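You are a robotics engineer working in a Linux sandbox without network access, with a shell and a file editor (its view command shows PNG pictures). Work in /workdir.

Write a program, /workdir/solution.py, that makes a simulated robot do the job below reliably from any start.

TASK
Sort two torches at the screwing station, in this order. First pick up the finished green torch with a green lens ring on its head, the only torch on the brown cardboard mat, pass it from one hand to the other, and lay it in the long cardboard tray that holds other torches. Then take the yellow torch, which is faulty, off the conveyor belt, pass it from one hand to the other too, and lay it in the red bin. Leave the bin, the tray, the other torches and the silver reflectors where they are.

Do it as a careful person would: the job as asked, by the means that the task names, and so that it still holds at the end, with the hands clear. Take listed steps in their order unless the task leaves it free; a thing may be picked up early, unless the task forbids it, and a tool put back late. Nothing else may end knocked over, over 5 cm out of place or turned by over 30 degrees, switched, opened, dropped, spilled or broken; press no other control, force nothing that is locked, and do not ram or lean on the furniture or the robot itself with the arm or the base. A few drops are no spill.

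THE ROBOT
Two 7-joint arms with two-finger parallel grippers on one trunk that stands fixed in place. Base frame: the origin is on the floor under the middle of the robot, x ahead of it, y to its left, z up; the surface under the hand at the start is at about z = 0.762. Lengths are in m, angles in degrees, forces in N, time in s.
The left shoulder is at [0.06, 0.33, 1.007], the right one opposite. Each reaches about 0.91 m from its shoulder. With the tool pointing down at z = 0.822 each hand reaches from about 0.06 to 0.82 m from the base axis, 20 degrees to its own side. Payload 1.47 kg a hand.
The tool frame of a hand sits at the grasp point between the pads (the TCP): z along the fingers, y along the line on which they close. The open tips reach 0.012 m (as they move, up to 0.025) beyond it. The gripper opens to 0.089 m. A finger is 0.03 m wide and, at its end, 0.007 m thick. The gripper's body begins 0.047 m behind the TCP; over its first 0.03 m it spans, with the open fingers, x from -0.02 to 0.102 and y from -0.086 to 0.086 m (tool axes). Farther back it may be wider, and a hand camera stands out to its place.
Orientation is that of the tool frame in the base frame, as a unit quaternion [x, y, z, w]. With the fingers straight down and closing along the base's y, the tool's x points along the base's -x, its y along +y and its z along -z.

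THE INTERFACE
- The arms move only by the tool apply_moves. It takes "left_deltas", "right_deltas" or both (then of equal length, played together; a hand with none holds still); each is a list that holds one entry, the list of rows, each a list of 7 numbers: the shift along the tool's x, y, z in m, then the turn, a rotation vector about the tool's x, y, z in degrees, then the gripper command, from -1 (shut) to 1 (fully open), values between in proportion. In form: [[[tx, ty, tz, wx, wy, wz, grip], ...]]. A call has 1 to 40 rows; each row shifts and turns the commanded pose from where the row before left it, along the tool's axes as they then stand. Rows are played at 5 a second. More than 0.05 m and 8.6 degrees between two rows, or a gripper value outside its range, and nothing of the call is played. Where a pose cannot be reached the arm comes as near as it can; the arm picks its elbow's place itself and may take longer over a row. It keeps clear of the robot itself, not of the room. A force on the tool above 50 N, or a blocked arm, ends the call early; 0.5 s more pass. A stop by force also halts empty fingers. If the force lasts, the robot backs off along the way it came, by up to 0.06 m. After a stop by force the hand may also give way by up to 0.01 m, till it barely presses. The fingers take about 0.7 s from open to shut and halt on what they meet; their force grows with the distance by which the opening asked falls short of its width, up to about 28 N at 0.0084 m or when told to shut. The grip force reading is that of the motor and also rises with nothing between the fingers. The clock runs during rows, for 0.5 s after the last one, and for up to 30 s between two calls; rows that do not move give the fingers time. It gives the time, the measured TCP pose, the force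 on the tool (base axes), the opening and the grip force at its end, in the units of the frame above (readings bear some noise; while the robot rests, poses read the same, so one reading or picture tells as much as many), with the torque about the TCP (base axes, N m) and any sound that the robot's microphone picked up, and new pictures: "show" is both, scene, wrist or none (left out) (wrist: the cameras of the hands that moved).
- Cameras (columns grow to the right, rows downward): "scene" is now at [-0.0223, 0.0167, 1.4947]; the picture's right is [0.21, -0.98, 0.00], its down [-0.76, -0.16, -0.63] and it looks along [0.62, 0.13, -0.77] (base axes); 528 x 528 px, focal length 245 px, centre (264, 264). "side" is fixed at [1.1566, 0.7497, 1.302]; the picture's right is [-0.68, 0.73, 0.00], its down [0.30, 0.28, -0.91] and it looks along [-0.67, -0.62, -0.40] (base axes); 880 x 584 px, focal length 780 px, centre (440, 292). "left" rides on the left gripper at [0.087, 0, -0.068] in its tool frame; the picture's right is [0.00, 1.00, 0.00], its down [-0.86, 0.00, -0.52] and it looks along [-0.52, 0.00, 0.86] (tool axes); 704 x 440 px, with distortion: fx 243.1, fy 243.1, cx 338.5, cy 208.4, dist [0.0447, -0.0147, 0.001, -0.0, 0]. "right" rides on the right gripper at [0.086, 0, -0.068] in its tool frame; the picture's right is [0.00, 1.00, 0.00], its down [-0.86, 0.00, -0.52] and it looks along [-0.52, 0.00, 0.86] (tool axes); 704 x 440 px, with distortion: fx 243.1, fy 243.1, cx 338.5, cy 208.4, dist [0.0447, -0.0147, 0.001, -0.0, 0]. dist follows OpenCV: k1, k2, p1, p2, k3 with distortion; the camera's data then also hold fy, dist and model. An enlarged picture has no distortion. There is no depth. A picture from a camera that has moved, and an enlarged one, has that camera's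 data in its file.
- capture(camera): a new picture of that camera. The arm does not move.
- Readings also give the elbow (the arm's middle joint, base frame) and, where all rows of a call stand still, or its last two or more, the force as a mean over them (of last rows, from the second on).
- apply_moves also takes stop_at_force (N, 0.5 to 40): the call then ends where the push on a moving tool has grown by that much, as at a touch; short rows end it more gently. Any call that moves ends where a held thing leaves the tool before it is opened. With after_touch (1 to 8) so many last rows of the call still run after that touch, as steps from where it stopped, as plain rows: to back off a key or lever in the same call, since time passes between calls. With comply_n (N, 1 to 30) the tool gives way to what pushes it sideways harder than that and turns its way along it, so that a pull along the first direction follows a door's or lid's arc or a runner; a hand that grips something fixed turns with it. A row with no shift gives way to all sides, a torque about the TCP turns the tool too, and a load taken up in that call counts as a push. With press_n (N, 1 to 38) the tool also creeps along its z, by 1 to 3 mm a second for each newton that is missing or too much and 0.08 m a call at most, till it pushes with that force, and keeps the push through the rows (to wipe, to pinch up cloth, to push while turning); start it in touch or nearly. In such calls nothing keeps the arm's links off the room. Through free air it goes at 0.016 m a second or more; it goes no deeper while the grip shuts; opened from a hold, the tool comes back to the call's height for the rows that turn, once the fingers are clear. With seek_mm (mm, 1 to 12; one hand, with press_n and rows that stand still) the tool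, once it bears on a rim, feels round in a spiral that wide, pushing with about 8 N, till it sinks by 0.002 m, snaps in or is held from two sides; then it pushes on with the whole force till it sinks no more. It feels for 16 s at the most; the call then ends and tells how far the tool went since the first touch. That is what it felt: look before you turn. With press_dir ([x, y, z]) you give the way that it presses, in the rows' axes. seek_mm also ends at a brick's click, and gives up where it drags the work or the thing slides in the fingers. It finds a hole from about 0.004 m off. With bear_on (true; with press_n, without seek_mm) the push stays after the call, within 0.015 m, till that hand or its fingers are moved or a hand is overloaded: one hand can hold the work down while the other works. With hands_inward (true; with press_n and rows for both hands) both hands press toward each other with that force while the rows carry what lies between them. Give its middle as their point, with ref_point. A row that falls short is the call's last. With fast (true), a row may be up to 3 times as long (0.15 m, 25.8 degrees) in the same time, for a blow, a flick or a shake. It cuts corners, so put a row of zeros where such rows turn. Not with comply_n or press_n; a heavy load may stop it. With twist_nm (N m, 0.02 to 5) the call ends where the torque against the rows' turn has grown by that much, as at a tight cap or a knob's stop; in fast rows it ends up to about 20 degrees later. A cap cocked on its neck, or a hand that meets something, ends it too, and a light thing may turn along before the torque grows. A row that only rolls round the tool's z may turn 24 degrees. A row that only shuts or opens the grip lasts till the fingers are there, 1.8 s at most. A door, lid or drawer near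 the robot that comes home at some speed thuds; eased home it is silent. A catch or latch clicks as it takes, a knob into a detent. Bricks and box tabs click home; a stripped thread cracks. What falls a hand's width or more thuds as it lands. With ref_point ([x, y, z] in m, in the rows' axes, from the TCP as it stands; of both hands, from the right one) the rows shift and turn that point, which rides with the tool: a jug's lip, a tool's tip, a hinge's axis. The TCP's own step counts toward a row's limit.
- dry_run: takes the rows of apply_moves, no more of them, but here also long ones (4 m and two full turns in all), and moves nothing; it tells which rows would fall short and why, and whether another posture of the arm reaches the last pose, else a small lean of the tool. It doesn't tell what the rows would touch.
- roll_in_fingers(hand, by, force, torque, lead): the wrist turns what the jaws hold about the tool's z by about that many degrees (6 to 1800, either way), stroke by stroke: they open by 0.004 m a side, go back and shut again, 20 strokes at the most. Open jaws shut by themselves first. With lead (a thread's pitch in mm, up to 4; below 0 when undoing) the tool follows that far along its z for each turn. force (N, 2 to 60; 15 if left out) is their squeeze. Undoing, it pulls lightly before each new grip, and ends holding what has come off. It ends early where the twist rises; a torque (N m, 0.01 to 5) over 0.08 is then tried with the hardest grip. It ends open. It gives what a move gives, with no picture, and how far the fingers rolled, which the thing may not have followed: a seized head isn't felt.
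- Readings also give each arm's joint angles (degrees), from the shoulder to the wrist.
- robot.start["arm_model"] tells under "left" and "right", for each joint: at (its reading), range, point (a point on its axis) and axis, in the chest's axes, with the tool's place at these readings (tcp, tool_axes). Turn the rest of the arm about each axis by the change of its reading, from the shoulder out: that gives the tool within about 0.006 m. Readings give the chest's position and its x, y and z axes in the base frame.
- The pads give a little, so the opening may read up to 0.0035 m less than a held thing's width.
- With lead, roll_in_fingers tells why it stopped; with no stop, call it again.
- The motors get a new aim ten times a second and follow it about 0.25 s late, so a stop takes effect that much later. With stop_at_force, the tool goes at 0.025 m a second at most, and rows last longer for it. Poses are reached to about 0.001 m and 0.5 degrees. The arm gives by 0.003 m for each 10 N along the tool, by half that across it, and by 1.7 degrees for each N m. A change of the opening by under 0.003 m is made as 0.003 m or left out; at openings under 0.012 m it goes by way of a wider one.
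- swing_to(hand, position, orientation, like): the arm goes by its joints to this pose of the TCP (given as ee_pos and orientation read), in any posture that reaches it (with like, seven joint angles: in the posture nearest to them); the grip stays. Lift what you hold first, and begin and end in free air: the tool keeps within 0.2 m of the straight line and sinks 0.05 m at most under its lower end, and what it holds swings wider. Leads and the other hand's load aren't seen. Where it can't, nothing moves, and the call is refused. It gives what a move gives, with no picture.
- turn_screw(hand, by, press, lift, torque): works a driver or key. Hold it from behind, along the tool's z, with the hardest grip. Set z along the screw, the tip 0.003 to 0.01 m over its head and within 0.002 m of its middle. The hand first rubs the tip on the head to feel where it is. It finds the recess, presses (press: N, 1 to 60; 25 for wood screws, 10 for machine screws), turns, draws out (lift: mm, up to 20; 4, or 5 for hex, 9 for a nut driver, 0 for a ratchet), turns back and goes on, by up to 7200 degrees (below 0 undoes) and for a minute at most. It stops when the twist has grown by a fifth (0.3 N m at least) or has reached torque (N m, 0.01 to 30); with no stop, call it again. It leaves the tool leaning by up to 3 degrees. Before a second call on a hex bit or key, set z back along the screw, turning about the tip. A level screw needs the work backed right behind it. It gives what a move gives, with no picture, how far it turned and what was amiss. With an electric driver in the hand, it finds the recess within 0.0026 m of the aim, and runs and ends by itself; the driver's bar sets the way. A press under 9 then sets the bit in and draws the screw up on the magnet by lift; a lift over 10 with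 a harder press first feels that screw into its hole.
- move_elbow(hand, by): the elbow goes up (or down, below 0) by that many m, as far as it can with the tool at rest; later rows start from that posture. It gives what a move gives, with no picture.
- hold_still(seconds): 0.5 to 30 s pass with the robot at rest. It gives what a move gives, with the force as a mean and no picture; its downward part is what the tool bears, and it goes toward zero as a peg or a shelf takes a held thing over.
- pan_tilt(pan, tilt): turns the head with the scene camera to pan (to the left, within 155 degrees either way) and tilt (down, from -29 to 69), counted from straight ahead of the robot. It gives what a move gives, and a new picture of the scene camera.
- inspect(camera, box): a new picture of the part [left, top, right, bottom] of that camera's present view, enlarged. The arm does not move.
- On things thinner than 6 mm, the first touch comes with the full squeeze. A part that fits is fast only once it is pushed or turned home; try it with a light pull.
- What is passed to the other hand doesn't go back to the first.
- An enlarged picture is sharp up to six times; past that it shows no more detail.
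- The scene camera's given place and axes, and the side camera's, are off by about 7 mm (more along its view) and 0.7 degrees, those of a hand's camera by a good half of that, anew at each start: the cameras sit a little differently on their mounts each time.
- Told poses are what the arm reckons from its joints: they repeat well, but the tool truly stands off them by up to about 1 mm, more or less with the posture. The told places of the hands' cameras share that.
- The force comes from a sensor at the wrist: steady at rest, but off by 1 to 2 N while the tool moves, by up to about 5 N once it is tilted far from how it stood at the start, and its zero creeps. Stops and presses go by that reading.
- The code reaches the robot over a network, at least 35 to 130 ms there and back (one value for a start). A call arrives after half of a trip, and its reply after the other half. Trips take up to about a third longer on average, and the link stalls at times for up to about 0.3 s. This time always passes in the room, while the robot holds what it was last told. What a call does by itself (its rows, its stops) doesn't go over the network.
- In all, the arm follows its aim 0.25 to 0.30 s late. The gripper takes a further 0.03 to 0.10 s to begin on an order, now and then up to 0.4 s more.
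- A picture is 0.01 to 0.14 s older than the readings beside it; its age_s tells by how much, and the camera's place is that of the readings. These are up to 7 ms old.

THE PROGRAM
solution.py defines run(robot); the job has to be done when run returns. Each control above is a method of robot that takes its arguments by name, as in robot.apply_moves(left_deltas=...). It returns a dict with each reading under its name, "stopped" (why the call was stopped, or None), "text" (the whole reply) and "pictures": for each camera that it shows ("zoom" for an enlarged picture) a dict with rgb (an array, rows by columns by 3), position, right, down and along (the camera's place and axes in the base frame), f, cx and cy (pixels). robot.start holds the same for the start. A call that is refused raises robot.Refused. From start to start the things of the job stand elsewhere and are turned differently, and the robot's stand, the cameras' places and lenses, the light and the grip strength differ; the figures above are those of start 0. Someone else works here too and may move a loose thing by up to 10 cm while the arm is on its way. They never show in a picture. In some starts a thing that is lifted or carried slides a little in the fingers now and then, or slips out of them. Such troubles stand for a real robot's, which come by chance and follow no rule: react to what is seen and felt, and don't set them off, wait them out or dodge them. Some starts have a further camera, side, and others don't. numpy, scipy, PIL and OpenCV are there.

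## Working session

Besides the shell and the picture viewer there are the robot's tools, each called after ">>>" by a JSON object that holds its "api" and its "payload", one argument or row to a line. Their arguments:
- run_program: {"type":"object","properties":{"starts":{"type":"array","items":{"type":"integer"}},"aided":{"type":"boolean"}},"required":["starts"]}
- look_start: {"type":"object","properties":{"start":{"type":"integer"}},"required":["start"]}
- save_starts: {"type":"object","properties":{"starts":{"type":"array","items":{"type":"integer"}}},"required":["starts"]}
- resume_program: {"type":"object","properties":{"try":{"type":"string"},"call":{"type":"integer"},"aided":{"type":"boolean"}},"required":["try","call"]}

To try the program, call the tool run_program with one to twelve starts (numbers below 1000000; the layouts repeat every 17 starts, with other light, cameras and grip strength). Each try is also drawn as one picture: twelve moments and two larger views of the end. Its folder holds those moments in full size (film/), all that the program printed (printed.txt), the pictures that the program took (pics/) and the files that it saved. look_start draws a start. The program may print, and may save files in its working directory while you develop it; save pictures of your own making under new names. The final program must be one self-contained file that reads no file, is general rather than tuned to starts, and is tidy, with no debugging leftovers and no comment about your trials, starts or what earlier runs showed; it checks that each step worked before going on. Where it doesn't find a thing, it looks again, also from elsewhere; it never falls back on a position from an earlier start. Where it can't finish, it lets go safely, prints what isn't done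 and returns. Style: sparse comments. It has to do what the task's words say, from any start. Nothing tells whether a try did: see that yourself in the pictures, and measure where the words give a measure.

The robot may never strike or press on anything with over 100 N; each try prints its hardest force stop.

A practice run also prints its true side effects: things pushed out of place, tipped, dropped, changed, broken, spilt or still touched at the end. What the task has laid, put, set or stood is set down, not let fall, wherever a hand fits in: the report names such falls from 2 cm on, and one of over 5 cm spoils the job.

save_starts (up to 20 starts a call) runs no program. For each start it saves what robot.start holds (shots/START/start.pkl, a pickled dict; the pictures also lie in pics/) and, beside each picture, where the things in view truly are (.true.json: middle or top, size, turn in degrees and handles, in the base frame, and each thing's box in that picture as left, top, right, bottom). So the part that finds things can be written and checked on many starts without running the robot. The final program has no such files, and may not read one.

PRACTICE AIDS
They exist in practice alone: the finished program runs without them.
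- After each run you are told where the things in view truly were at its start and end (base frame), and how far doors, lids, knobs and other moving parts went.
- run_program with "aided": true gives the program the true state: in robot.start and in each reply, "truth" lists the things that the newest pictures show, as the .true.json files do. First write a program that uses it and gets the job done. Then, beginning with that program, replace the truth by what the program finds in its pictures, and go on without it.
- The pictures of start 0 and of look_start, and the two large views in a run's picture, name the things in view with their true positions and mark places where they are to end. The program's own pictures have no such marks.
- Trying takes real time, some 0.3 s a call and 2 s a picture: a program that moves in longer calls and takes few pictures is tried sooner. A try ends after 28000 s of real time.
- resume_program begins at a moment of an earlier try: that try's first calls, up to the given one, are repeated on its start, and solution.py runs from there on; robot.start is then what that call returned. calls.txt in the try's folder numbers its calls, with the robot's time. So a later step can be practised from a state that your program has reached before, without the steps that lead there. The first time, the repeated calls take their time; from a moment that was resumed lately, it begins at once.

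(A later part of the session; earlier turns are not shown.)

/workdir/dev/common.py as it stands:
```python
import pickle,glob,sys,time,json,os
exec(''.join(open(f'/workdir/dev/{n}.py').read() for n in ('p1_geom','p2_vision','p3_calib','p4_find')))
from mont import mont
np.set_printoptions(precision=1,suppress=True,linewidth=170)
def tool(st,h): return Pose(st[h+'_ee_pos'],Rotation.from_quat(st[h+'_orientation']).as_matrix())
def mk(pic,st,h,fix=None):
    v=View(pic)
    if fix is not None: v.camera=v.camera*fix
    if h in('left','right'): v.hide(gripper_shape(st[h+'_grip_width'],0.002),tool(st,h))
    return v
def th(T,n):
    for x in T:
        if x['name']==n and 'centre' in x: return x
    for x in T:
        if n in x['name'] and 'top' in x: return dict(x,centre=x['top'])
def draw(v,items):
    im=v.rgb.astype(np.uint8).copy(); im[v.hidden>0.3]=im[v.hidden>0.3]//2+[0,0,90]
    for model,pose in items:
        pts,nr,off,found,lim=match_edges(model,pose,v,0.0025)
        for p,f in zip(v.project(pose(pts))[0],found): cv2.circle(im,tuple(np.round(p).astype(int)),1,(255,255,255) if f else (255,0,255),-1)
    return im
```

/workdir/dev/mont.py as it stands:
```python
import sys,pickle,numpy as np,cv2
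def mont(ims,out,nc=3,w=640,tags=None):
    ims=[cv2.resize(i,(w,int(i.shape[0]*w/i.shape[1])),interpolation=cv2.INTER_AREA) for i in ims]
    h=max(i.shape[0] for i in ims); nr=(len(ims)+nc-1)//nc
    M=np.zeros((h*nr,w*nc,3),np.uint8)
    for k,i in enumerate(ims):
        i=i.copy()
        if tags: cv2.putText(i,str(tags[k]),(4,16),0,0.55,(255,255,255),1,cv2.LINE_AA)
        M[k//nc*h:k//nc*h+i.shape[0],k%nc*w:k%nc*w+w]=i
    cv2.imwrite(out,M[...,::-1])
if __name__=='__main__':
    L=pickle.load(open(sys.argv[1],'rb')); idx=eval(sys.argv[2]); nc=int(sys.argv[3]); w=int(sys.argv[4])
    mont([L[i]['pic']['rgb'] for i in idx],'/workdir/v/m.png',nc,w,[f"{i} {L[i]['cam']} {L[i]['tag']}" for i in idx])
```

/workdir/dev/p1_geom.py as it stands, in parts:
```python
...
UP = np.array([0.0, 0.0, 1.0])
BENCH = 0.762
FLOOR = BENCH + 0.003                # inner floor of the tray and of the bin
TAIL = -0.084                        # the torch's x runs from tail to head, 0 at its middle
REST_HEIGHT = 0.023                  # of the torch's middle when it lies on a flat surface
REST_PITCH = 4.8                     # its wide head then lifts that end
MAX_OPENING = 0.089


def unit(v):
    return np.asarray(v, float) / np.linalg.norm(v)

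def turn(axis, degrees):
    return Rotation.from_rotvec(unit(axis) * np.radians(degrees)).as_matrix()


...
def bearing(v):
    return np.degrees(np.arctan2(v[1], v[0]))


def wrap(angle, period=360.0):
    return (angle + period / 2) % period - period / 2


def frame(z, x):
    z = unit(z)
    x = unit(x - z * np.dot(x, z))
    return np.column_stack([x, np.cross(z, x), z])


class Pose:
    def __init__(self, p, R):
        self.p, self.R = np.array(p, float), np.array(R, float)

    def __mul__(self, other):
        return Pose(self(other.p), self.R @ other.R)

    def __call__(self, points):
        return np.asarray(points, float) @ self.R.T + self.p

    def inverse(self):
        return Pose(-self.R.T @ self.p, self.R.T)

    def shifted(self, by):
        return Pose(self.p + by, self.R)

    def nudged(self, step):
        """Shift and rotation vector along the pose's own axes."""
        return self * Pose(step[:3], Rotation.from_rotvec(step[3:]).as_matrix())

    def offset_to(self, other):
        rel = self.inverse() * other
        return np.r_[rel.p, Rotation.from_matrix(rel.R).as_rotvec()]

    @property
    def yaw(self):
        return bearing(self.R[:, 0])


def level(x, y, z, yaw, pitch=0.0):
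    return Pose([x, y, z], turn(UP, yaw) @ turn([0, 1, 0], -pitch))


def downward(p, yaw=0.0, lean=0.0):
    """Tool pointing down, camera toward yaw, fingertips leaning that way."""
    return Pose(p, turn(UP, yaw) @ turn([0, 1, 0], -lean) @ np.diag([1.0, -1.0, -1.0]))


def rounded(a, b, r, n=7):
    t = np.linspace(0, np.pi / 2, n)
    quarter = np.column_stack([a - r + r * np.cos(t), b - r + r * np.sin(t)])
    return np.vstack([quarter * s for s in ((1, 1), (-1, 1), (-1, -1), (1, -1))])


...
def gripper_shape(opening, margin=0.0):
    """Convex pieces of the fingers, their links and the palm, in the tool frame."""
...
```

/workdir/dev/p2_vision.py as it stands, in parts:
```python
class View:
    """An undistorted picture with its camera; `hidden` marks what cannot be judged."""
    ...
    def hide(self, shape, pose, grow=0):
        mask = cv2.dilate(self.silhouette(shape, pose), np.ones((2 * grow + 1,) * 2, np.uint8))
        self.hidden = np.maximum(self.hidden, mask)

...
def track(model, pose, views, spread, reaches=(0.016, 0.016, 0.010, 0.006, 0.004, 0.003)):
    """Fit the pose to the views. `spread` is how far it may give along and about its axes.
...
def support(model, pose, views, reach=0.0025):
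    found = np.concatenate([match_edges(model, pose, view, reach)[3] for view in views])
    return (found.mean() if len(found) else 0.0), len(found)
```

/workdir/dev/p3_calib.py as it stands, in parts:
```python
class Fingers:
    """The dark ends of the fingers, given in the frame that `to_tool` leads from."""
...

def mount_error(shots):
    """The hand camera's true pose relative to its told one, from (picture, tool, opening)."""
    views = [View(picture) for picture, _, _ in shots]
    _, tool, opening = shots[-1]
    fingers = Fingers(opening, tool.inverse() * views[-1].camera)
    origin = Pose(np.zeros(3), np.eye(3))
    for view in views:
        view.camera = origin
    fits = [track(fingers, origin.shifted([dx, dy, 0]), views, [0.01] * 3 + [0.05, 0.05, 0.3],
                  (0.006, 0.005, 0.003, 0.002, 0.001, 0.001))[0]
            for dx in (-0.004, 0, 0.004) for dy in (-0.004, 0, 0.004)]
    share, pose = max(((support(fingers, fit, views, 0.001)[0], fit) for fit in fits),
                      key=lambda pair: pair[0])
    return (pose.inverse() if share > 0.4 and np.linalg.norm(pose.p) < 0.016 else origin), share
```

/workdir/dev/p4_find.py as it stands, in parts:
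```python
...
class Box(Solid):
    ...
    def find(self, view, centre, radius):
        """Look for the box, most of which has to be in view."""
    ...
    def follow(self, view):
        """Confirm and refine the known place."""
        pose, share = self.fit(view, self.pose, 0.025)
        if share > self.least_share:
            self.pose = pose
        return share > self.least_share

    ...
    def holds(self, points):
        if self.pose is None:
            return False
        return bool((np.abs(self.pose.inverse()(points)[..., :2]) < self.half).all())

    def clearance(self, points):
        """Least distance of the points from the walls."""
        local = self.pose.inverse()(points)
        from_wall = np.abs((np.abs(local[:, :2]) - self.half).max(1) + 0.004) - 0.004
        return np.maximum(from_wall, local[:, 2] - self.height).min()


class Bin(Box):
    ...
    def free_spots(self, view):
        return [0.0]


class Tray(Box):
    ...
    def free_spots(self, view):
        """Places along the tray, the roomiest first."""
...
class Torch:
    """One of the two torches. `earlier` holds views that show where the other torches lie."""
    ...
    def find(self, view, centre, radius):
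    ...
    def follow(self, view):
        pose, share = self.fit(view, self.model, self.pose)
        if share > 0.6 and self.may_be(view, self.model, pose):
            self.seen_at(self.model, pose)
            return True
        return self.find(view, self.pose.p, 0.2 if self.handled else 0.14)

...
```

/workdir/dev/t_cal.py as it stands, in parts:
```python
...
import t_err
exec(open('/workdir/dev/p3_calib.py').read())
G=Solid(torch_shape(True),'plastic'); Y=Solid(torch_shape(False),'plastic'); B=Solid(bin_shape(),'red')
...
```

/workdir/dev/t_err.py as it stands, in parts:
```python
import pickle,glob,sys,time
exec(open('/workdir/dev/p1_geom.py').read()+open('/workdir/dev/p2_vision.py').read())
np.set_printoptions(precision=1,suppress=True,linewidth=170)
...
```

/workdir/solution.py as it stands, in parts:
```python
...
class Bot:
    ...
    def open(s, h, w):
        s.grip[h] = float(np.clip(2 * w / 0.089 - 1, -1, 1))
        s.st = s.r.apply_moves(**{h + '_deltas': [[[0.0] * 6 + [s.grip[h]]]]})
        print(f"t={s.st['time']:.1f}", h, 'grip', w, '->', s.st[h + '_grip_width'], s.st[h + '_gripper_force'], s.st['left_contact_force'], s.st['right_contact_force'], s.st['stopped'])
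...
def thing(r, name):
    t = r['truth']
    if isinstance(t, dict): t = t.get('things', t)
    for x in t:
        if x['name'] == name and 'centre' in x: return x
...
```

```bash
cd /workdir/dev; cat > p5_arms.py <<'E'
class Unfinished(Exception):
    pass


class Slipped(Exception):
    pass


class Hand:
    def __init__(self, arms, name):
        self.arms, self.name = arms, name
        self.side = 1 if name == "left" else -1
        start = arms.robot.start
        self.shoulder = np.add(start["chest position"], start["arm_model"][name]["point"][1])
        self.home = downward([0.42, 0.22 * self.side, 1.06], 0, 12)
        self.opening = MAX_OPENING
        self.camera_error = ORIGIN
        self.load = None             # pose of the held torch in the tool frame

    def reading(self, key):
        return self.arms.state[f"{self.name}_{key}"]

    @property
    def pose(self):
        rotation = Rotation.from_quat(self.reading("orientation"))
        return Pose(self.reading("ee_pos"), rotation.as_matrix())

    @property
    def width(self):
        return self.reading("grip_width")

    @property
    def holding(self):
        return 0.022 < self.width < 0.064

    def overstretch(self, pose):
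        """How far the pose lies beyond the arm's comfortable reach."""
        z = pose.R[:, 2]
        span = self.shoulder - (pose.p - 0.247 * z)
        return max(np.hypot(span @ z, np.linalg.norm(np.cross(span, z)) - 0.076) - 0.625, 0.0)

    def row(self, shift=(0, 0, 0), rotation=(0, 0, 0)):
        return [float(v) for v in (*shift, *rotation, min(2 * self.opening / MAX_OPENING - 1, 1))]

    def rows(self, path, step):
        rows, here = [], self.pose
        for target in path:
            distance, angle = here.gap(target)
            n = int(max(distance / step, angle / 8.0)) + 1
            shift, spin = np.split(here.offset_to(target) / n, 2)
            for _ in range(n):
                rows.append(self.row(shift, np.degrees(spin)))
                shift = Rotation.from_rotvec(-spin).apply(shift)
            here = target
        return rows

    def route(self, target):
        """Way to a pose over the bench that passes above the things on it."""
        here = self.pose
        if np.hypot(*(target.p - here.p)[:2]) < 0.025 and here.gap(target)[1] < 12:
            return [target]
        start, end = (p.shifted(UP * max(TRAVEL_HEIGHT - p.p[2], 0)) for p in (here, target))
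        if abs(here.yaw - target.yaw) > 120 or start.p[0] - end.p[0] > 0.2:
            return [start, downward((start.p + 2 * end.p) / 3), end, target]
        return [start, end, target]

    def lookout(self, point, height=0.97):
        """Pose from which the camera sees a place on the bench well."""
        poses = [downward([point[0] - back, point[1], height], 0, lean)
                 for back, lean in ((0.06, 22), (0.1, 30), (0.16, 40), (0.25, 50), (0.35, 55))]
        return min(poses, key=self.overstretch)


class Arms:
    def __init__(self, robot):
        self.robot, self.state = robot, robot.start
        self.hands = Hand(self, "left"), Hand(self, "right")

    def play(self, rows, **options):
        """Play rows for one or both hands; tells whether they ran to their end."""
        n = max(map(len, rows.values()))
        rows = {hand: own + [hand.row()] * (n - len(own)) for hand, own in rows.items()}
        for i in range(0, n, 40):
            deltas = {hand.name + "_deltas": [own[i:i + 40]] for hand, own in rows.items()}
            self.state = self.robot.apply_moves(**deltas, **options)
            if self.state["stopped"]:
                return False
        return True

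    def wait(self, seconds):
        self.state = self.robot.hold_still(seconds=seconds)

    def check_loads(self):
        for hand in self.hands:
            if hand.load is not None and not hand.holding:
                raise Slipped(hand)

    def go(self, paths, step=0.04):
        if not self.play({hand: hand.rows(path, step) for hand, path in paths.items()}):
            self.wait(1.0)
        self.check_loads()
        for hand, path in paths.items():
            distance, angle = hand.pose.gap(path[-1])
            if distance > 0.012 or angle > 5:
                raise Unfinished(f"the {hand.name} hand was held up on its way")

    def travel(self, hand, target):
        self.go({hand: hand.route(target)})

    def feel(self, hand, target, force):
        """Move slowly toward the target; tells whether the hand met something."""
        free = self.play({hand: hand.rows([target], 0.005)}, stop_at_force=force)
        self.check_loads()
        return not free

    def grip(self, hand, opening):
        hand.opening = opening
        self.play({hand: [hand.row()]})

    def picture(self, camera):
        return self.robot.capture(camera=camera)["pictures"][camera]

    def look(self, hand):
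        view = View(self.picture(hand.name))
        view.camera = view.camera * hand.camera_error
        view.hide(gripper_shape(hand.width, 0.002), hand.pose)
        if hand.load is not None:
            view.clear = view.hidden
        return view

    def prepare(self):
        """Turn both cameras outward, and measure how they sit on their mounts."""
        shots = {hand: [self.picture(hand.name)] for hand in self.hands}
        paths = {hand: [hand.home] for hand in self.hands}
        for hand in self.hands:
            if abs(hand.pose.yaw) > 120:
                paths[hand].insert(0, downward(hand.home.p, -90 * hand.side))
        self.go(paths)
        for hand in self.hands:
            shots[hand].append(self.picture(hand.name))
            hand.camera_error = mount_error(shots[hand], hand.pose, hand.width)

    def go_home(self, *hands):
        paths = {}
        for hand in hands:
            here = hand.pose
            if here.R[2, 2] > -0.3:
                paths[hand] = [here.shifted(-0.1 * here.R[:, 2]), hand.home]
            else:
                paths[hand] = hand.route(hand.home)
        self.go(paths)


E
python3 - <<'E'
s=open('p5_arms.py').read()
s=s.replace('''        if hand.load is not None:
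            view.clear = view.hidden
''','')
open('p5_arms.py','w').write(s)
s=open('p1_geom.py').read()
s=s.replace('''    @property
    def yaw(self):
        return bearing(self.R[:, 0])

''','''    def gap(self, other):
        """Distance and angle to another pose."""
        offset = self.offset_to(other)
        return np.linalg.norm(offset[:3]), np.degrees(np.linalg.norm(offset[3:]))

    @property
    def yaw(self):
        return bearing(self.R[:, 0])


ORIGIN = Pose(np.zeros(3), np.eye(3))

''')
s=s.replace('''MAX_OPENING = 0.089
''','''MAX_OPENING = 0.089
PAD = 0.012                          # the pads close on a torch this far beyond the TCP
TRAVEL_HEIGHT = 0.95
WORK_AREA = np.array([0.35, 0.0]), 0.6
''')
s=s.replace('''def rounded(a''','''def sideways(p, toward, lean):
    """Tool level, pointing to the left (+1) or right (-1), camera ahead."""
    return Pose(p, turn([1, 0, 0], 90 * toward) @ downward(p, 0, lean).R)


def rounded(a''')
open('p1_geom.py','w').write(s)
s=open('p3_calib.py').read()
s=s[:s.index('def mount_error')]+'''def mount_error(pictures, tool, opening):
    """A hand camera's true pose relative to its told one, from where it sees its own fingers."""
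    views = [View(picture) for picture in pictures]
    fingers = Fingers(opening, tool.inverse() * views[-1].camera)
    for view in views:
        view.camera = ORIGIN
    fits = [track(fingers, ORIGIN.shifted([dx, dy, 0]), views, [0.01] * 3 + [0.05, 0.05, 0.3],
                  (0.006, 0.005, 0.003, 0.002, 0.001, 0.001))[0]
            for dx, dy in product((-0.004, 0, 0.004), repeat=2)]
    share, pose = max(((support(fingers, fit, views, 0.001)[0], fit) for fit in fits),
                      key=lambda pair: pair[0])
    return pose.inverse() if share > 0.4 and np.linalg.norm(pose.p) < 0.016 else ORIGIN


'''
open('p3_calib.py','w').write(s)
E
cat > p6_job.py <<'E'
def held_pose(along, depth, tilt, ahead):
    """A torch in the tool frame, gripped `along` its length, head on the camera's side or not."""
    R = turn([0, 1, 0], -tilt) @ np.diag([ahead, -ahead, -1.0])
    return Pose([0, 0, depth] - R[:, 0] * along, R)


def hold_of(load):
    """The four figures of held_pose."""
    axis = load.R[:, 0]
    ahead = 1.0 if load.R[1, 1] < 0 else -1.0
    along = (np.array([0, 0, PAD]) - load.p) @ axis
    tilt = np.degrees(np.arctan2(ahead * axis[2], ahead * axis[0]))
    return along, load([along, 0, 0]), tilt, ahead


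class Job:
    def __init__(self, robot):
        self.arms = Arms(robot)
        self.boxes = self.tray, self.bin = Tray(), Bin()
        self.earlier = []
        self.green = Torch("green", self.boxes, self.earlier)
        self.yellow = Torch("yellow", self.boxes, self.earlier)
        self.todo = [(self.green, self.tray), (self.yellow, self.bin)]
        self.spots = {}
        self.free_place = None

    def look(self, hand, torch=None):
        """The hand's view, without the torch that it holds."""
        view = self.arms.look(hand)
        if hand.load is not None:
            view.hide(torch.model.shape, hand.pose * hand.load, 8)
        return view

    def locate(self, thing, hand, torch=None):
        """Look for a thing everywhere, from more and more places."""
        places = [None, None, (0.45, 0.25 * hand.side), (0.5, 0), (0.75, 0.1), (0.75, -0.1),
                  (0.45, -0.2 * hand.side)]
        if thing.pose is not None:
            places[1] = thing.pose.p[:2] + [0, 0.08 * hand.side]
        for place in places:
            if place is not None:
                self.arms.travel(hand, hand.lookout(place, 1.05))
            if thing.find(View(self.arms.picture("scene")), *WORK_AREA):
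                return
            if thing.find(self.look(hand, torch), *WORK_AREA):
                return
        raise Unfinished(f"the {thing.name} was not found")

    def survey(self):
        self.arms.prepare()
        for box in self.boxes:
            self.locate(box, self.arms.hands[box is self.bin])
            hand = self.arms.hands[int(box.pose.p[1] < 0)]
            view = self.look(hand)
            if not box.follow(view):
                self.arms.travel(hand, hand.lookout(box.pose.p, 1.05))
                view = self.look(hand)
                box.follow(view)
            self.spots[box] = box.free_spots(view)
            self.earlier.append(view)

    def plan_grasp(self, hand, torch, places):
        """Tool pose that takes the torch by its sides, as upright as the reach allows."""
        fingers = np.vstack(gripper_shape(GRASP_OPENING)[:6])
        outward = bearing(torch.pose.p - hand.shoulder)
        options = []
        for (rank, along), flip, lean in product(enumerate(places), (0, 180), range(0, 61, 5)):
            pose = downward(torch.pose([along, 0, 0]), torch.pose.yaw + flip, lean)
            lowest = FLOOR + PAD * np.cos(np.radians(lean)) + 0.015 * np.sin(np.radians(lean))
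            pose = pose.shifted(UP * max(lowest - pose.p[2], 0) - PAD * pose.R[:, 2])
            room = min(box.clearance(pose(fingers)) for box in self.boxes)
            cost = (rank + lean / 20 + flip / 180 + abs(pose.yaw - hand.pose.yaw) / 200
                    + max(abs(pose.yaw - outward / 2) - 95, 0) / 5 + 500 * max(0.004 - room, 0)
                    + 1000 * max(hand.overstretch(pose.shifted(UP * h)) for h in (0, 0.15)))
            options.append((cost, pose))
        return min(options, key=lambda option: option[0])

    def see_torch(self, hand, torch):
        """Follow the torch in the hand's view; tells whether it lies where it was thought to."""
        before, view = torch.pose, self.look(hand)
        if not torch.follow(view):
            self.locate(torch, hand)
            return False
        if not torch.handled and hand.pose.p[2] > TRAVEL_HEIGHT:
            self.earlier.append(view)
        return before.gap(torch.pose)[0] < 0.06

    def pick(self, hand, torch, places):
        arms = self.arms
        for _ in range(8):
            hand.opening = MAX_OPENING
            arms.travel(hand, hand.lookout(torch.pose.p))
            if not self.see_torch(hand, torch):
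                continue
            hand.opening = GRASP_OPENING
            for _ in range(3):
                grasp = self.plan_grasp(hand, torch, places)[1]
                arms.travel(hand, grasp.shifted(UP * 0.07))
                before = torch.pose
                steady = self.see_torch(hand, torch) and before.gap(torch.pose)[0] < 0.015
                if steady:
                    break
            if not steady:
                continue
            grasp = self.plan_grasp(hand, torch, places)[1]
            arms.go({hand: [grasp.shifted(UP * 0.06)]})
            if arms.feel(hand, grasp, 5) and hand.pose.p[2] > grasp.p[2] + 0.006:
                places = places[1:] + places[:1]
                continue
            pose, share = torch.fit(self.look(hand), torch.model, torch.pose)
            if share < 0.4 or pose.gap(torch.pose)[0] > 0.012:
                continue
            arms.grip(hand, 0.0)
            torch.handled = True
            if hand.holding:
                torch.model = torch.on_side if hand.width < 0.038 else torch.flat
                hand.load = hand.pose.inverse() * torch.pose
                arms.go({hand: [hand.pose.shifted(UP * (TRAVEL_HEIGHT - hand.pose.p[2]))]}, 0.025)
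                return
            arms.grip(hand, GRASP_OPENING)
        raise Unfinished(f"the {torch.name} could not be picked up")

    def measure_hold(self, hand, torch, *watchers):
        """Find how the torch lies in the fingers now."""
        views = [self.arms.look(other) for other in (hand, *watchers)]
        along, spot, tilt, ahead = hold_of(hand.load)

        def fit(slide, sink, droop):
            start = hand.pose * held_pose(along + slide, spot[2] + sink, tilt + droop, ahead)
            return track(torch.model, start, views, [0.03, 0.001, 0.02, 0.5, 20, 0.5])

        pose, share, count = fit(0, 0, 0)
        if share < 0.75:
            fits = [fit(*change) for change in product((-0.025, 0, 0.025), (0, 0.012),
                                                       (-20, 0, 20, 40, 60))]
            pose, share, count = max(fits, key=lambda f: f[1] * min(f[2], 60))
        if share < 0.45:
            self.arms.wait(0.5)
            self.arms.check_loads()
            return
        along, spot, tilt, ahead = hold_of(hand.pose.inverse() * pose)
        hand.load = Pose([spot[0], 0, 0], np.eye(3)) * held_pose(along, spot[2], tilt, ahead)

    def plan_take(self, giver, torch):
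        """Tool pose that takes the offered torch from the far side, beside the giver's fingers."""
        held = giver.pose * giver.load
        along, _, _, ahead = hold_of(giver.load)
        along = max(along + 0.045, 0.008) if along < -0.024 else along - 0.047
        R = frame(held.R[:, 2], held.R[:, 0] * ahead)
        return Pose(held([along, 0, 0]) - PAD * R[:, 2], R)

    def hand_over(self, giver, taker, torch):
        arms = self.arms
        lean = np.clip(hold_of(giver.load)[2] / 2, 0, 25)
        offer = sideways(self.free_place + UP * 0.99, taker.side, lean)
        taker.opening = 0.07
        arms.go({giver: giver.route(downward(offer.p)) + [offer],
                 taker: [sideways(offer.p + [0.04, 0.18 * taker.side, 0], giver.side, lean)]})
        for _ in range(4):
            for distance in (0.12, 0.05):
                self.measure_hold(giver, torch, taker)
                take = self.plan_take(giver, torch)
                arms.go({taker: [take.shifted(-distance * take.R[:, 2])]})
            self.measure_hold(giver, torch, taker)
            if take.gap(self.plan_take(giver, torch))[0] > 0.012:
                continue
            take = self.plan_take(giver, torch)
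            if arms.feel(taker, take, 5) and taker.pose.gap(take)[0] > 0.006:
                continue
            arms.grip(taker, 0.0)
            if taker.holding:
                taker.load, giver.load = taker.pose.inverse() * giver.pose * giver.load, None
                arms.grip(giver, 0.07)
                arms.check_loads()
                return
            arms.grip(taker, 0.07)
        raise Unfinished(f"the {torch.name} could not be passed to the {taker.name} hand")

    def plan_lay(self, hand, box, spot):
        """Tool pose at which the held torch rests in the box."""
        options = [level(*box.pose([0, spot, 0])[:2], FLOOR + REST_HEIGHT, box.pose.yaw + flip,
                         REST_PITCH) * hand.load.inverse() for flip in (0, 180)]
        outward = bearing(box.pose.p - hand.shoulder)
        return min(options, key=lambda pose: abs(pose.yaw - outward / 2))

    def lay(self, hand, torch, box):
        arms = self.arms
        for spot in (self.spots[box] * 6)[:6]:
            for height in (0.15, 0.08):
                target = self.plan_lay(hand, box, spot)
                arms.travel(hand, target.shifted(UP * height))
                self.measure_hold(hand, torch)
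                if not box.follow(self.look(hand, torch)):
                    self.locate(box, hand, torch)
                    break
            else:
                if target.gap(self.plan_lay(hand, box, spot))[0] > 0.02:
                    continue
                target = self.plan_lay(hand, box, spot)
                arms.go({hand: [target.shifted(UP * 0.075)]})
                touched = arms.feel(hand, target.shifted(UP * -0.02), 3)
                if touched and hand.pose.p[2] < target.p[2] + 0.014:
                    self.let_go(hand, torch)
                    return
        raise Unfinished(f"the {torch.name} found no room in the {box.name}")

    def let_go(self, hand, torch):
        torch.pose, hand.load = hand.pose * hand.load, None
        self.arms.grip(hand, hand.width + 0.012)
        self.arms.go({hand: [hand.pose.shifted(UP * (TRAVEL_HEIGHT - hand.pose.p[2]))]}, 0.025)

    def lies_in(self, hand, torch, box):
        hand.opening = MAX_OPENING
        for _ in range(3):
            self.arms.travel(hand, hand.lookout(torch.pose.p))
            if self.see_torch(hand, torch):
                break
        return (box.holds(torch.pose([[TAIL, 0, 0], [-TAIL, 0, 0]]))
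                and torch.pose.p[2] < FLOOR + REST_HEIGHT + 0.025)

    def sort(self, torch, box):
        arms = self.arms
        giver, taker = arms.hands[::-1] if box.pose.p[1] > 0 else arms.hands
        self.locate(torch, giver)
        if self.free_place is None:
            self.free_place = np.clip(torch.pose.p, [0.44, -0.1, 0], [0.5, 0.1, 0])
        passed = False
        for _ in range(6):
            try:
                if passed:
                    self.pick(taker, torch, (0.008, -0.015, -0.04))
                else:
                    self.pick(giver, torch, (-0.045, -0.06, -0.03, 0.015))
                    self.hand_over(giver, taker, torch)
                    passed = True
                    arms.go_home(giver)
                self.lay(taker, torch, box)
                if self.lies_in(taker, torch, box):
                    arms.go_home(taker)
                    return
            except Slipped as slip:
                hand = slip.args[0]
                print(f"The {torch.name} slipped out of the {hand.name} hand; looking for it.")
                lost = hand.pose * hand.load
                torch.pose = level(*lost.p[:2], BENCH + REST_HEIGHT, lost.yaw, REST_PITCH)
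                hand.load = None
                arms.go_home(*arms.hands)
        raise Unfinished(f"the {torch.name} kept slipping away")

    def give_up(self):
        """Set down what is held on the free part of the mat, and clear the hands."""
        arms = self.arms
        holders = [hand for hand in arms.hands if hand.load is not None and hand.holding]
        for hand in arms.hands:
            if hand not in holders:
                hand.load = None
                arms.go_home(hand)
        for hand in holders:
            rest = level(*self.free_place[:2], BENCH + REST_HEIGHT, 0, REST_PITCH)
            target = rest * hand.load.inverse()
            arms.travel(hand, target.shifted(UP * 0.08))
            arms.feel(hand, target.shifted(UP * -0.02), 3)
            self.let_go(hand, self.todo[0][0])
            arms.go_home(hand)


def run(robot):
    job = Job(robot)
    try:
        job.survey()
        while job.todo:
            job.sort(*job.todo[0])
            job.todo.pop(0)
    except (Unfinished, robot.Refused) as trouble:
        print(f"Stopped: {trouble}.")
        try:
            job.give_up()
        except (Unfinished, Slipped, robot.Refused):
            print("The hands could not be cleared.")
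    for torch, box in job.todo:
        print(f"Not done: the {torch.name} is not laid in the {box.name}.")
E
sed -i 's/^PAD = 0.012 /GRASP_OPENING = 0.06\nPAD = 0.012 /' p1_geom.py
cat > wrap.py <<'E'


import pickle as _pk, traceback as _tb
_LOG, _TXT = [], []
_NAMES = {'green torch': 'green-ringed torch', 'yellow torch': 'unscrewed torch', 'tray': 'cardboard tray', 'red bin': 'reject bin'}
_TRUE = {}
def _say(*a, loud=False):
    line = ' '.join(str(x) for x in a); _TXT.append(line)
    if loud: print(line)
np.set_printoptions(precision=3, suppress=True, linewidth=200)
class _Proxy:
    def __init__(s, r): s.r = r; s.start = r.start; s.Refused = r.Refused; s.st = r.start; s.n = 0; s.note(r.start)
    def note(s, r):
        for x in r.get('truth') or []:
            if 'centre' in x and x['name'] in _NAMES.values():
                old = _TRUE.get(x['name'])
                if old and x['name'] in ('cardboard tray', 'reject bin') and np.linalg.norm(np.subtract(old['centre'], x['centre'])) > 0.004:
                    _say('  TRUTH moved', x['name'], old['centre'], old['yaw'], x['centre'], x['yaw'], loud=True)
                _TRUE[x['name']] = x
    def __getattr__(s, name):
        def call(**kw):
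            r = getattr(s.r, name)(**kw); s.n += 1; s.note(r)
            if name == 'capture':
                c = kw['camera']; pic = dict(r['pictures'][c])
                _LOG.append(dict(tag='/'.join(f.name for f in _tb.extract_stack()[-6:-2] if f.name not in ('look', 'inner')), cam=c, pic=pic, truth=r.get('truth'), st={k: v for k, v in s.st.items() if k not in ('pictures', 'truth')},
                                 load={h.name: h.load and (h.load.p, h.load.R) for h in _JOB[0].arms.hands}, fix={h.name: (h.camera_error.p, h.camera_error.R) for h in _JOB[0].arms.hands},
                                 poses={t.name: t.pose and (t.pose.p, t.pose.R) for t in (_JOB[0].green, _JOB[0].yellow, *_JOB[0].boxes)}))
                _say(f'#{s.n} pic {len(_LOG) - 1}', c, _LOG[-1]['tag'])
            else:
                s.st = r
                for h in ('left', 'right'):
                    if h + '_deltas' in kw or name != 'apply_moves':
                        q = r[h + '_joint angles']
                        _say(f"#{s.n} t={r['time']:.1f}", name if name != 'apply_moves' else len(kw[h + '_deltas'][0]), h[0], np.array(r[h + '_ee_pos']), np.round(q).astype(int), 'w', r[h + '_grip_width'], 'F', r[h + '_contact_force'], r['stopped'] or '')
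                        if q[5] < 3 or r[h + '_elbow'][2] < 1.08: _say('  POSTURE', s.n, h, np.round(q), r[h + '_elbow'], loud=True)
                if r['stopped'] and 'stop_at_force' not in kw: _say('  STOP', s.n, r['stopped'], loud=True)
                if 'sound' in r['text'].lower(): _say('  SOUND', s.n, [l for l in r['text'].splitlines() if 'sound' in l.lower()], loud=True)
            return r
        return call
def _err(name, pose):
    x = _TRUE.get(_NAMES[name])
    if pose is None: return 'None'
    return f"{pose.p} yaw {pose.yaw:.0f}" + (f" err {np.round((pose.p - x['centre']) * 1000)[:3 if 'torch' in name else 2]} {wrap(pose.yaw - x['yaw'] - 90, 180):.1f}" if x else '')
def _spy(cls, name, after):
    f = getattr(cls, name)
    def inner(*a, **k):
        r = f(*a, **k); after(r, *a); return r
    setattr(cls, name, inner)
_JOB = []
_spy(Job, '__init__', lambda r, s, *a: _JOB.append(s))
for _c in (Box, Torch):
    for _m in ('find', 'follow'):
        _spy(_c, _m, lambda r, s, v, *a, m=_m: _say('   ', m, s.name, r, _err(s.name, s.pose), s.pose and f"share {support(getattr(s, 'model', s), s.pose, [v], 0.004)}", loud=(not r) or (m == 'find' and len(a) and a[1] < 0.5)))
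_spy(Job, 'measure_hold', lambda r, s, h, t, *a: _say('    hold', h.name, [np.round(x, 3) for x in hold_of(h.load)], _err(t.name, h.pose * h.load)))
_run = run
def run(robot):
    p = _Proxy(robot)
    try:
        _run(p)
    finally:
        print('calls', p.n, 'pics', len(_LOG), 't', p.st['time'])
        _pk.dump(_LOG, open('log.pkl', 'wb')); open('log.txt', 'w').write('\n'.join(_TXT))
E
cat > build.sh <<'E'
#!/bin/bash
cd /workdir/dev
python3 - "$1" <<'P'
import sys
s='\n\n\n'.join(open(f'{n}.py').read().strip('\n') for n in ('p1_geom','p2_vision','p3_calib','p4_find','p5_arms','p6_job'))+'\n'
if sys.argv[1]=='dev': s+=open('wrap.py').read()
open('/workdir/solution.py','w').write(s)
compile(s,'s','exec'); print(s.count('\n'),'lines')
P
E
chmod +x build.sh; ./build.sh dev; sed -i "s/('p1_geom','p2_vision','p3_calib','p4_find')/('p1_geom','p2_vision','p3_calib','p4_find','p5_arms','p6_job')/; s/exec(''.join/exec('\\\\n'.join/" common.py; python3 -c "
from common import *
L=held_pose(-0.045,0.012,25,1.0); print(hold_of(L),np.linalg.det(L.R))
L=held_pose(-0.045,0.012,25,-1.0); print(hold_of(L),np.linalg.det(L.R))
T=level(0.5,0,0.785,10,4.8); G=downward(T([-0.045,0,0]),10,30); G=G.shifted(-PAD*G.R[:,2]); l=G.inverse()*T; h=hold_of(l); print(h, l.gap(held_pose(h[0],h[1][2],h[2],h[3])))
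G=downward(T([-0.045,0,0]),190,30); G=G.shifted(-PAD*G.R[:,2]); l=G.inverse()*T; h=hold_of(l); print(h, l.gap(held_pose(h[0],h[1][2],h[2],h[3])))
"
```

```text
1098 lines
(np.float64(-0.045000000000000005), array([-0.,  0.,  0.]), np.float64(25.0), 1.0) 1.0000000000000002
(np.float64(-0.045000000000000005), array([0., 0., 0.]), np.float64(25.0), -1.0) 1.0000000000000002
(np.float64(-0.04500000000000007), array([-0.,  0.,  0.]), np.float64(25.199999999999996), 1.0) (np.float64(5.43054346022841e-17), np.float64(1.7642233963268083e-15))
(np.float64(-0.04499999999999997), array([-0.,  0.,  0.]), np.float64(34.79999999999999), -1.0) (np.float64(8.371725890308806e-17), np.float64(7.470178025920961e-15))
```

```bash
cd /workdir/dev; python3 - <<'E'
s=open('p6_job.py').read()
s=s.replace('''                taker.load, giver.load = taker.pose.inverse() * giver.pose * giver.load, None
''','''                other_face_up = giver.pose * giver.load.nudged([0, 0, 0, np.pi, 0, 0])
                taker.load, giver.load = taker.pose.inverse() * other_face_up, None
''')
open('p6_job.py','w').write(s)
E
./build.sh dev
```

```text
1099 lines
```

>>> {"api": "run_program", "payload": {
  "starts": [7,8,16],
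  "aided": true
}}

```text
start 7: the program ran to its end; ended at 106 s after 81 calls; force stops 0; side effects: none; picture: runs/005_start7/film.png
truly, at the start (base frame, m): green-ringed torch middle [0.424, -0.035, 0.785], turned -90.0 degrees; cardboard tray top [0.392, 0.386, 0.765], turned -88.0 degrees; unscrewed torch middle [0.777, 0.056, 0.781], turned -83.0 degrees; red reject bin top [0.44, -0.185, 0.765], turned -90.0 degrees; reflector middle [0.56, 0.254, 0.773], turned 50.0 degrees; reject bin middle [0.44, -0.185, 0.792], turned -90.0 degrees; lens ring middle [0.504, -0.035, 0.793], turned -90.0 degrees; fitted reflector middle [0.491, -0.035, 0.788], turned -90.0 degrees; cardboard tray middle [0.392, 0.386, 0.794], turned -88.0 degrees; reflector middle [0.481, 0.433, 0.793], turned 22.0 degrees; screw feeder middle [0.508, -0.358, 0.832], turned -94.0 degrees; screwdriver bit middle [0.343, -0.315, 0.781], turned to -0.0 degrees (shut 0.0, open 360.0); feeder power switch middle [0.571, -0.407, 0.904], turned to 12.0 degrees (shut -12.0, open 12.0); screwed torch middle [0.38, 0.438, 0.787], turned 92.0 degrees; reflector middle [0.482, 0.471, 0.789], turned -61.0 degrees; reflector middle [0.613, -0.208, 0.771], turned -68.0 degrees
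truly, at the end (base frame, m): green-ringed torch middle [0.4, 0.299, 0.787], turned 92.0 degrees; cardboard tray top [0.392, 0.386, 0.765], turned -88.0 degrees; unscrewed torch middle [0.441, -0.187, 0.789], turned 91.0 degrees; red reject bin top [0.44, -0.185, 0.765], turned -90.0 degrees; torch switch middle [0.463, -0.186, 0.809], slid to -0.0 (shut 0.0, open 0.005); green-ringed torch switch middle [0.421, 0.3, 0.808], slid to -0.0 (shut 0.0, open 0.005); torch plug slider middle [0.378, -0.188, 0.795], slid to 0.0 (shut 0.0, open 0.016); reject bin middle [0.44, -0.185, 0.792], turned -90.0 degrees; lens ring middle [0.48, 0.302, 0.795], turned 92.0 degrees; feeder power switch middle [0.571, -0.407, 0.904], turned to 12.0 degrees (shut -12.0, open 12.0); fitted reflector middle [0.466, 0.302, 0.79], turned 87.0 degrees; screw middle [0.512, -0.388, 0.84], turned 61.0 degrees; screw middle [0.519, -0.38, 0.84], turned -133.0 degrees; green-ringed torch plug slider middle [0.337, 0.297, 0.793], slid to 0.0 (shut 0.0, open 0.016); screw feeder middle [0.508, -0.358, 0.832], turned -94.0 degrees; screw middle [0.51, -0.397, 0.84], turned 169.0 degrees
truly, parts that move: screwdriver bit turns from 0 (shut) to 360 (open) degrees: -0 at the start, -0 to -0 on the way, -0 at the end; feeder power switch turns from -12 (shut) to 12 (open) degrees: 12 at the start, 12 to 12 on the way, 12 at the end; screwdriver lever turns from 0 (shut) to 4 (open) degrees: -0 at the start, -0 to -0 on the way, -0 at the end; green-ringed torch plug slider slides from 0 (shut) to 16 (open) mm: 0 at the start, 0 to 0 on the way, 0 at the end; green-ringed torch switch slides from 0 (shut) to 5 (open) mm: -0 at the start, -0 to -0 on the way, -0 at the end; torch plug slider slides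 from 0 (shut) to 16 (open) mm: 0 at the start, 0 to 0 on the way, 0 at the end; torch switch slides from 0 (shut) to 5 (open) mm: 0 at the start, 0 to 0 on the way, -0 at the end
calls 81 pics 38 t 106.2

start 8: the program ran to its end; ended at 98 s after 81 calls; force stops 0; side effects: none; picture: runs/005_start8/film.png
truly, at the start (base frame, m): green-ringed torch middle [0.374, -0.035, 0.785], turned -90.0 degrees; cardboard tray top [0.348, 0.249, 0.766], turned -89.0 degrees; unscrewed torch middle [0.727, 0.056, 0.781], turned -83.0 degrees; red reject bin top [0.35, -0.2, 0.765], turned -98.0 degrees; reject bin middle [0.35, -0.2, 0.792], turned -98.0 degrees; feeder power switch middle [0.521, -0.407, 0.904], turned to 12.0 degrees (shut -12.0, open 12.0); screw feeder middle [0.458, -0.358, 0.832], turned -94.0 degrees; lens ring middle [0.454, -0.035, 0.793], turned -90.0 degrees; fitted reflector middle [0.441, -0.035, 0.788], turned -90.0 degrees; reflector middle [0.563, -0.208, 0.771], turned -68.0 degrees; screwdriver bit middle [0.293, -0.315, 0.781], turned to -0.0 degrees (shut 0.0, open 360.0); cardboard tray middle [0.348, 0.249, 0.795], turned -89.0 degrees; reflector middle [0.438, 0.3, 0.796], turned 17.0 degrees; screwed torch middle [0.336, 0.302, 0.787], turned 92.0 degrees; reflector middle [0.438, 0.339, 0.8], turned -32.0 degrees; reflector middle [0.51, 0.254, 0.773], turned 50.0 degrees
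truly, at the end (base frame, m): green-ringed torch middle [0.352, 0.159, 0.789], turned 91.0 degrees; cardboard tray top [0.348, 0.249, 0.766], turned -89.0 degrees; unscrewed torch middle [0.351, -0.2, 0.789], turned 82.0 degrees; red reject bin top [0.35, -0.2, 0.765], turned -98.0 degrees; torch switch middle [0.373, -0.203, 0.809], slid to -0.0 (shut 0.0, open 0.005); green-ringed torch switch middle [0.374, 0.16, 0.81], slid to -0.0 (shut 0.0, open 0.005); feeder power switch middle [0.521, -0.407, 0.904], turned to 12.0 degrees (shut -12.0, open 12.0); lens ring middle [0.433, 0.161, 0.796], turned 91.0 degrees; reflector middle [0.438, 0.3, 0.797], turned 17.0 degrees; fitted reflector middle [0.419, 0.162, 0.791], turned 86.0 degrees; screw feeder middle [0.458, -0.358, 0.832], turned -94.0 degrees; screw middle [0.472, -0.391, 0.84], turned -118.0 degrees; reflector middle [0.438, 0.339, 0.8], turned -32.0 degrees; reject bin middle [0.35, -0.2, 0.792], turned -98.0 degrees; cardboard tray middle [0.348, 0.249, 0.795], turned -89.0 degrees; screwed torch middle [0.336, 0.302, 0.787], turned 92.0 degrees
truly, parts that move: feeder power switch turns from -12 (shut) to 12 (open) degrees: 12 at the start, 12 to 12 on the way, 12 at the end; screwdriver bit turns from 0 (shut) to 360 (open) degrees: -0 at the start, -0 to -0 on the way, -0 at the end; green-ringed torch plug slider slides from 0 (shut) to 16 (open) mm: 0 at the start, 0 to 0 on the way, 0 at the end; green-ringed torch switch slides from 0 (shut) to 5 (open) mm: -0 at the start, -0 to -0 on the way, -0 at the end; screwdriver lever turns from 0 (shut) to 4 (open) degrees: -0 at the start, -0 to -0 on the way, -0 at the end; torch plug slider slides from 0 (shut) to 16 (open) mm: 0 at the start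, 0 to 0 on the way, 0 at the end; torch switch slides from 0 (shut) to 5 (open) mm: 0 at the start, 0 to 0 on the way, -0 at the end
calls 81 pics 38 t 98.5

start 16: the program ran to its end; ended at 106 s after 81 calls; force stops 0; side effects: none; picture: runs/005_start16/film.png
truly, at the start (base frame, m): green-ringed torch middle [0.424, -0.035, 0.785], turned -90.0 degrees; cardboard tray top [0.355, 0.275, 0.766], turned 90.0 degrees; unscrewed torch middle [0.777, 0.056, 0.781], turned -83.0 degrees; red reject bin top [0.411, -0.171, 0.765], turned 104.0 degrees; reject bin middle [0.411, -0.171, 0.792], turned 104.0 degrees; lens ring middle [0.504, -0.035, 0.793], turned -90.0 degrees; fitted reflector middle [0.491, -0.035, 0.788], turned -90.0 degrees; reflector middle [0.262, 0.105, 0.824], turned 162.0 degrees; screw feeder middle [0.508, -0.358, 0.832], turned -94.0 degrees; screwdriver bit middle [0.343, -0.315, 0.781], turned to -0.0 degrees (shut 0.0, open 360.0); feeder power switch middle [0.571, -0.407, 0.904], turned to 12.0 degrees (shut -12.0, open 12.0); screwed torch middle [0.358, 0.108, 0.789], turned 90.0 degrees; screwed torch middle [0.342, 0.159, 0.788], turned -89.0 degrees; reflector middle [0.613, -0.208, 0.771], turned -68.0 degrees; reflector middle [0.264, 0.188, 0.799], turned 143.0 degrees; screwed torch middle [0.366, 0.222, 0.788], turned -89.0 degrees
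truly, at the end (base frame, m): green-ringed torch middle [0.354, 0.363, 0.788], turned 90.0 degrees; cardboard tray top [0.355, 0.275, 0.766], turned 90.0 degrees; unscrewed torch middle [0.411, -0.17, 0.789], turned 104.0 degrees; red reject bin top [0.411, -0.171, 0.765], turned 104.0 degrees; torch switch middle [0.433, -0.164, 0.809], slid to -0.0 (shut 0.0, open 0.005); screwed torch middle [0.366, 0.222, 0.788], turned -89.0 degrees; torch plug slider middle [0.35, -0.185, 0.795], slid to 0.0 (shut 0.0, open 0.016); reject bin middle [0.411, -0.171, 0.792], turned 104.0 degrees; feeder power switch middle [0.571, -0.407, 0.904], turned to 12.0 degrees (shut -12.0, open 12.0); screwed torch middle [0.342, 0.159, 0.788], turned -89.0 degrees; screw middle [0.519, -0.38, 0.84], turned -133.0 degrees; cardboard tray middle [0.355, 0.275, 0.795], turned 90.0 degrees; screw feeder middle [0.508, -0.358, 0.832], turned -94.0 degrees; screwed torch middle [0.358, 0.108, 0.789], turned 90.0 degrees; screw middle [0.534, -0.382, 0.84], turned 121.0 degrees; screw middle [0.527, -0.385, 0.84], turned -174.0 degrees
truly, parts that move: screwdriver bit turns from 0 (shut) to 360 (open) degrees: -0 at the start, -0 to -0 on the way, -0 at the end; feeder power switch turns from -12 (shut) to 12 (open) degrees: 12 at the start, 12 to 12 on the way, 12 at the end; green-ringed torch plug slider slides from 0 (shut) to 16 (open) mm: 0 at the start, 0 to 0 on the way, 0 at the end; green-ringed torch switch slides from 0 (shut) to 5 (open) mm: 0 at the start, 0 to 0 on the way, -0 at the end; screwdriver lever turns from 0 (shut) to 4 (open) degrees: -0 at the start, -0 to -0 on the way, -0 at the end; torch plug slider slides from 0 (shut) to 16 (open) mm: -0 at the start,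 -0 to -0 on the way, 0 at the end; torch switch slides from 0 (shut) to 5 (open) mm: 0 at the start, 0 to 0 on the way, -0 at the end
calls 81 pics 38 t 105.7
```

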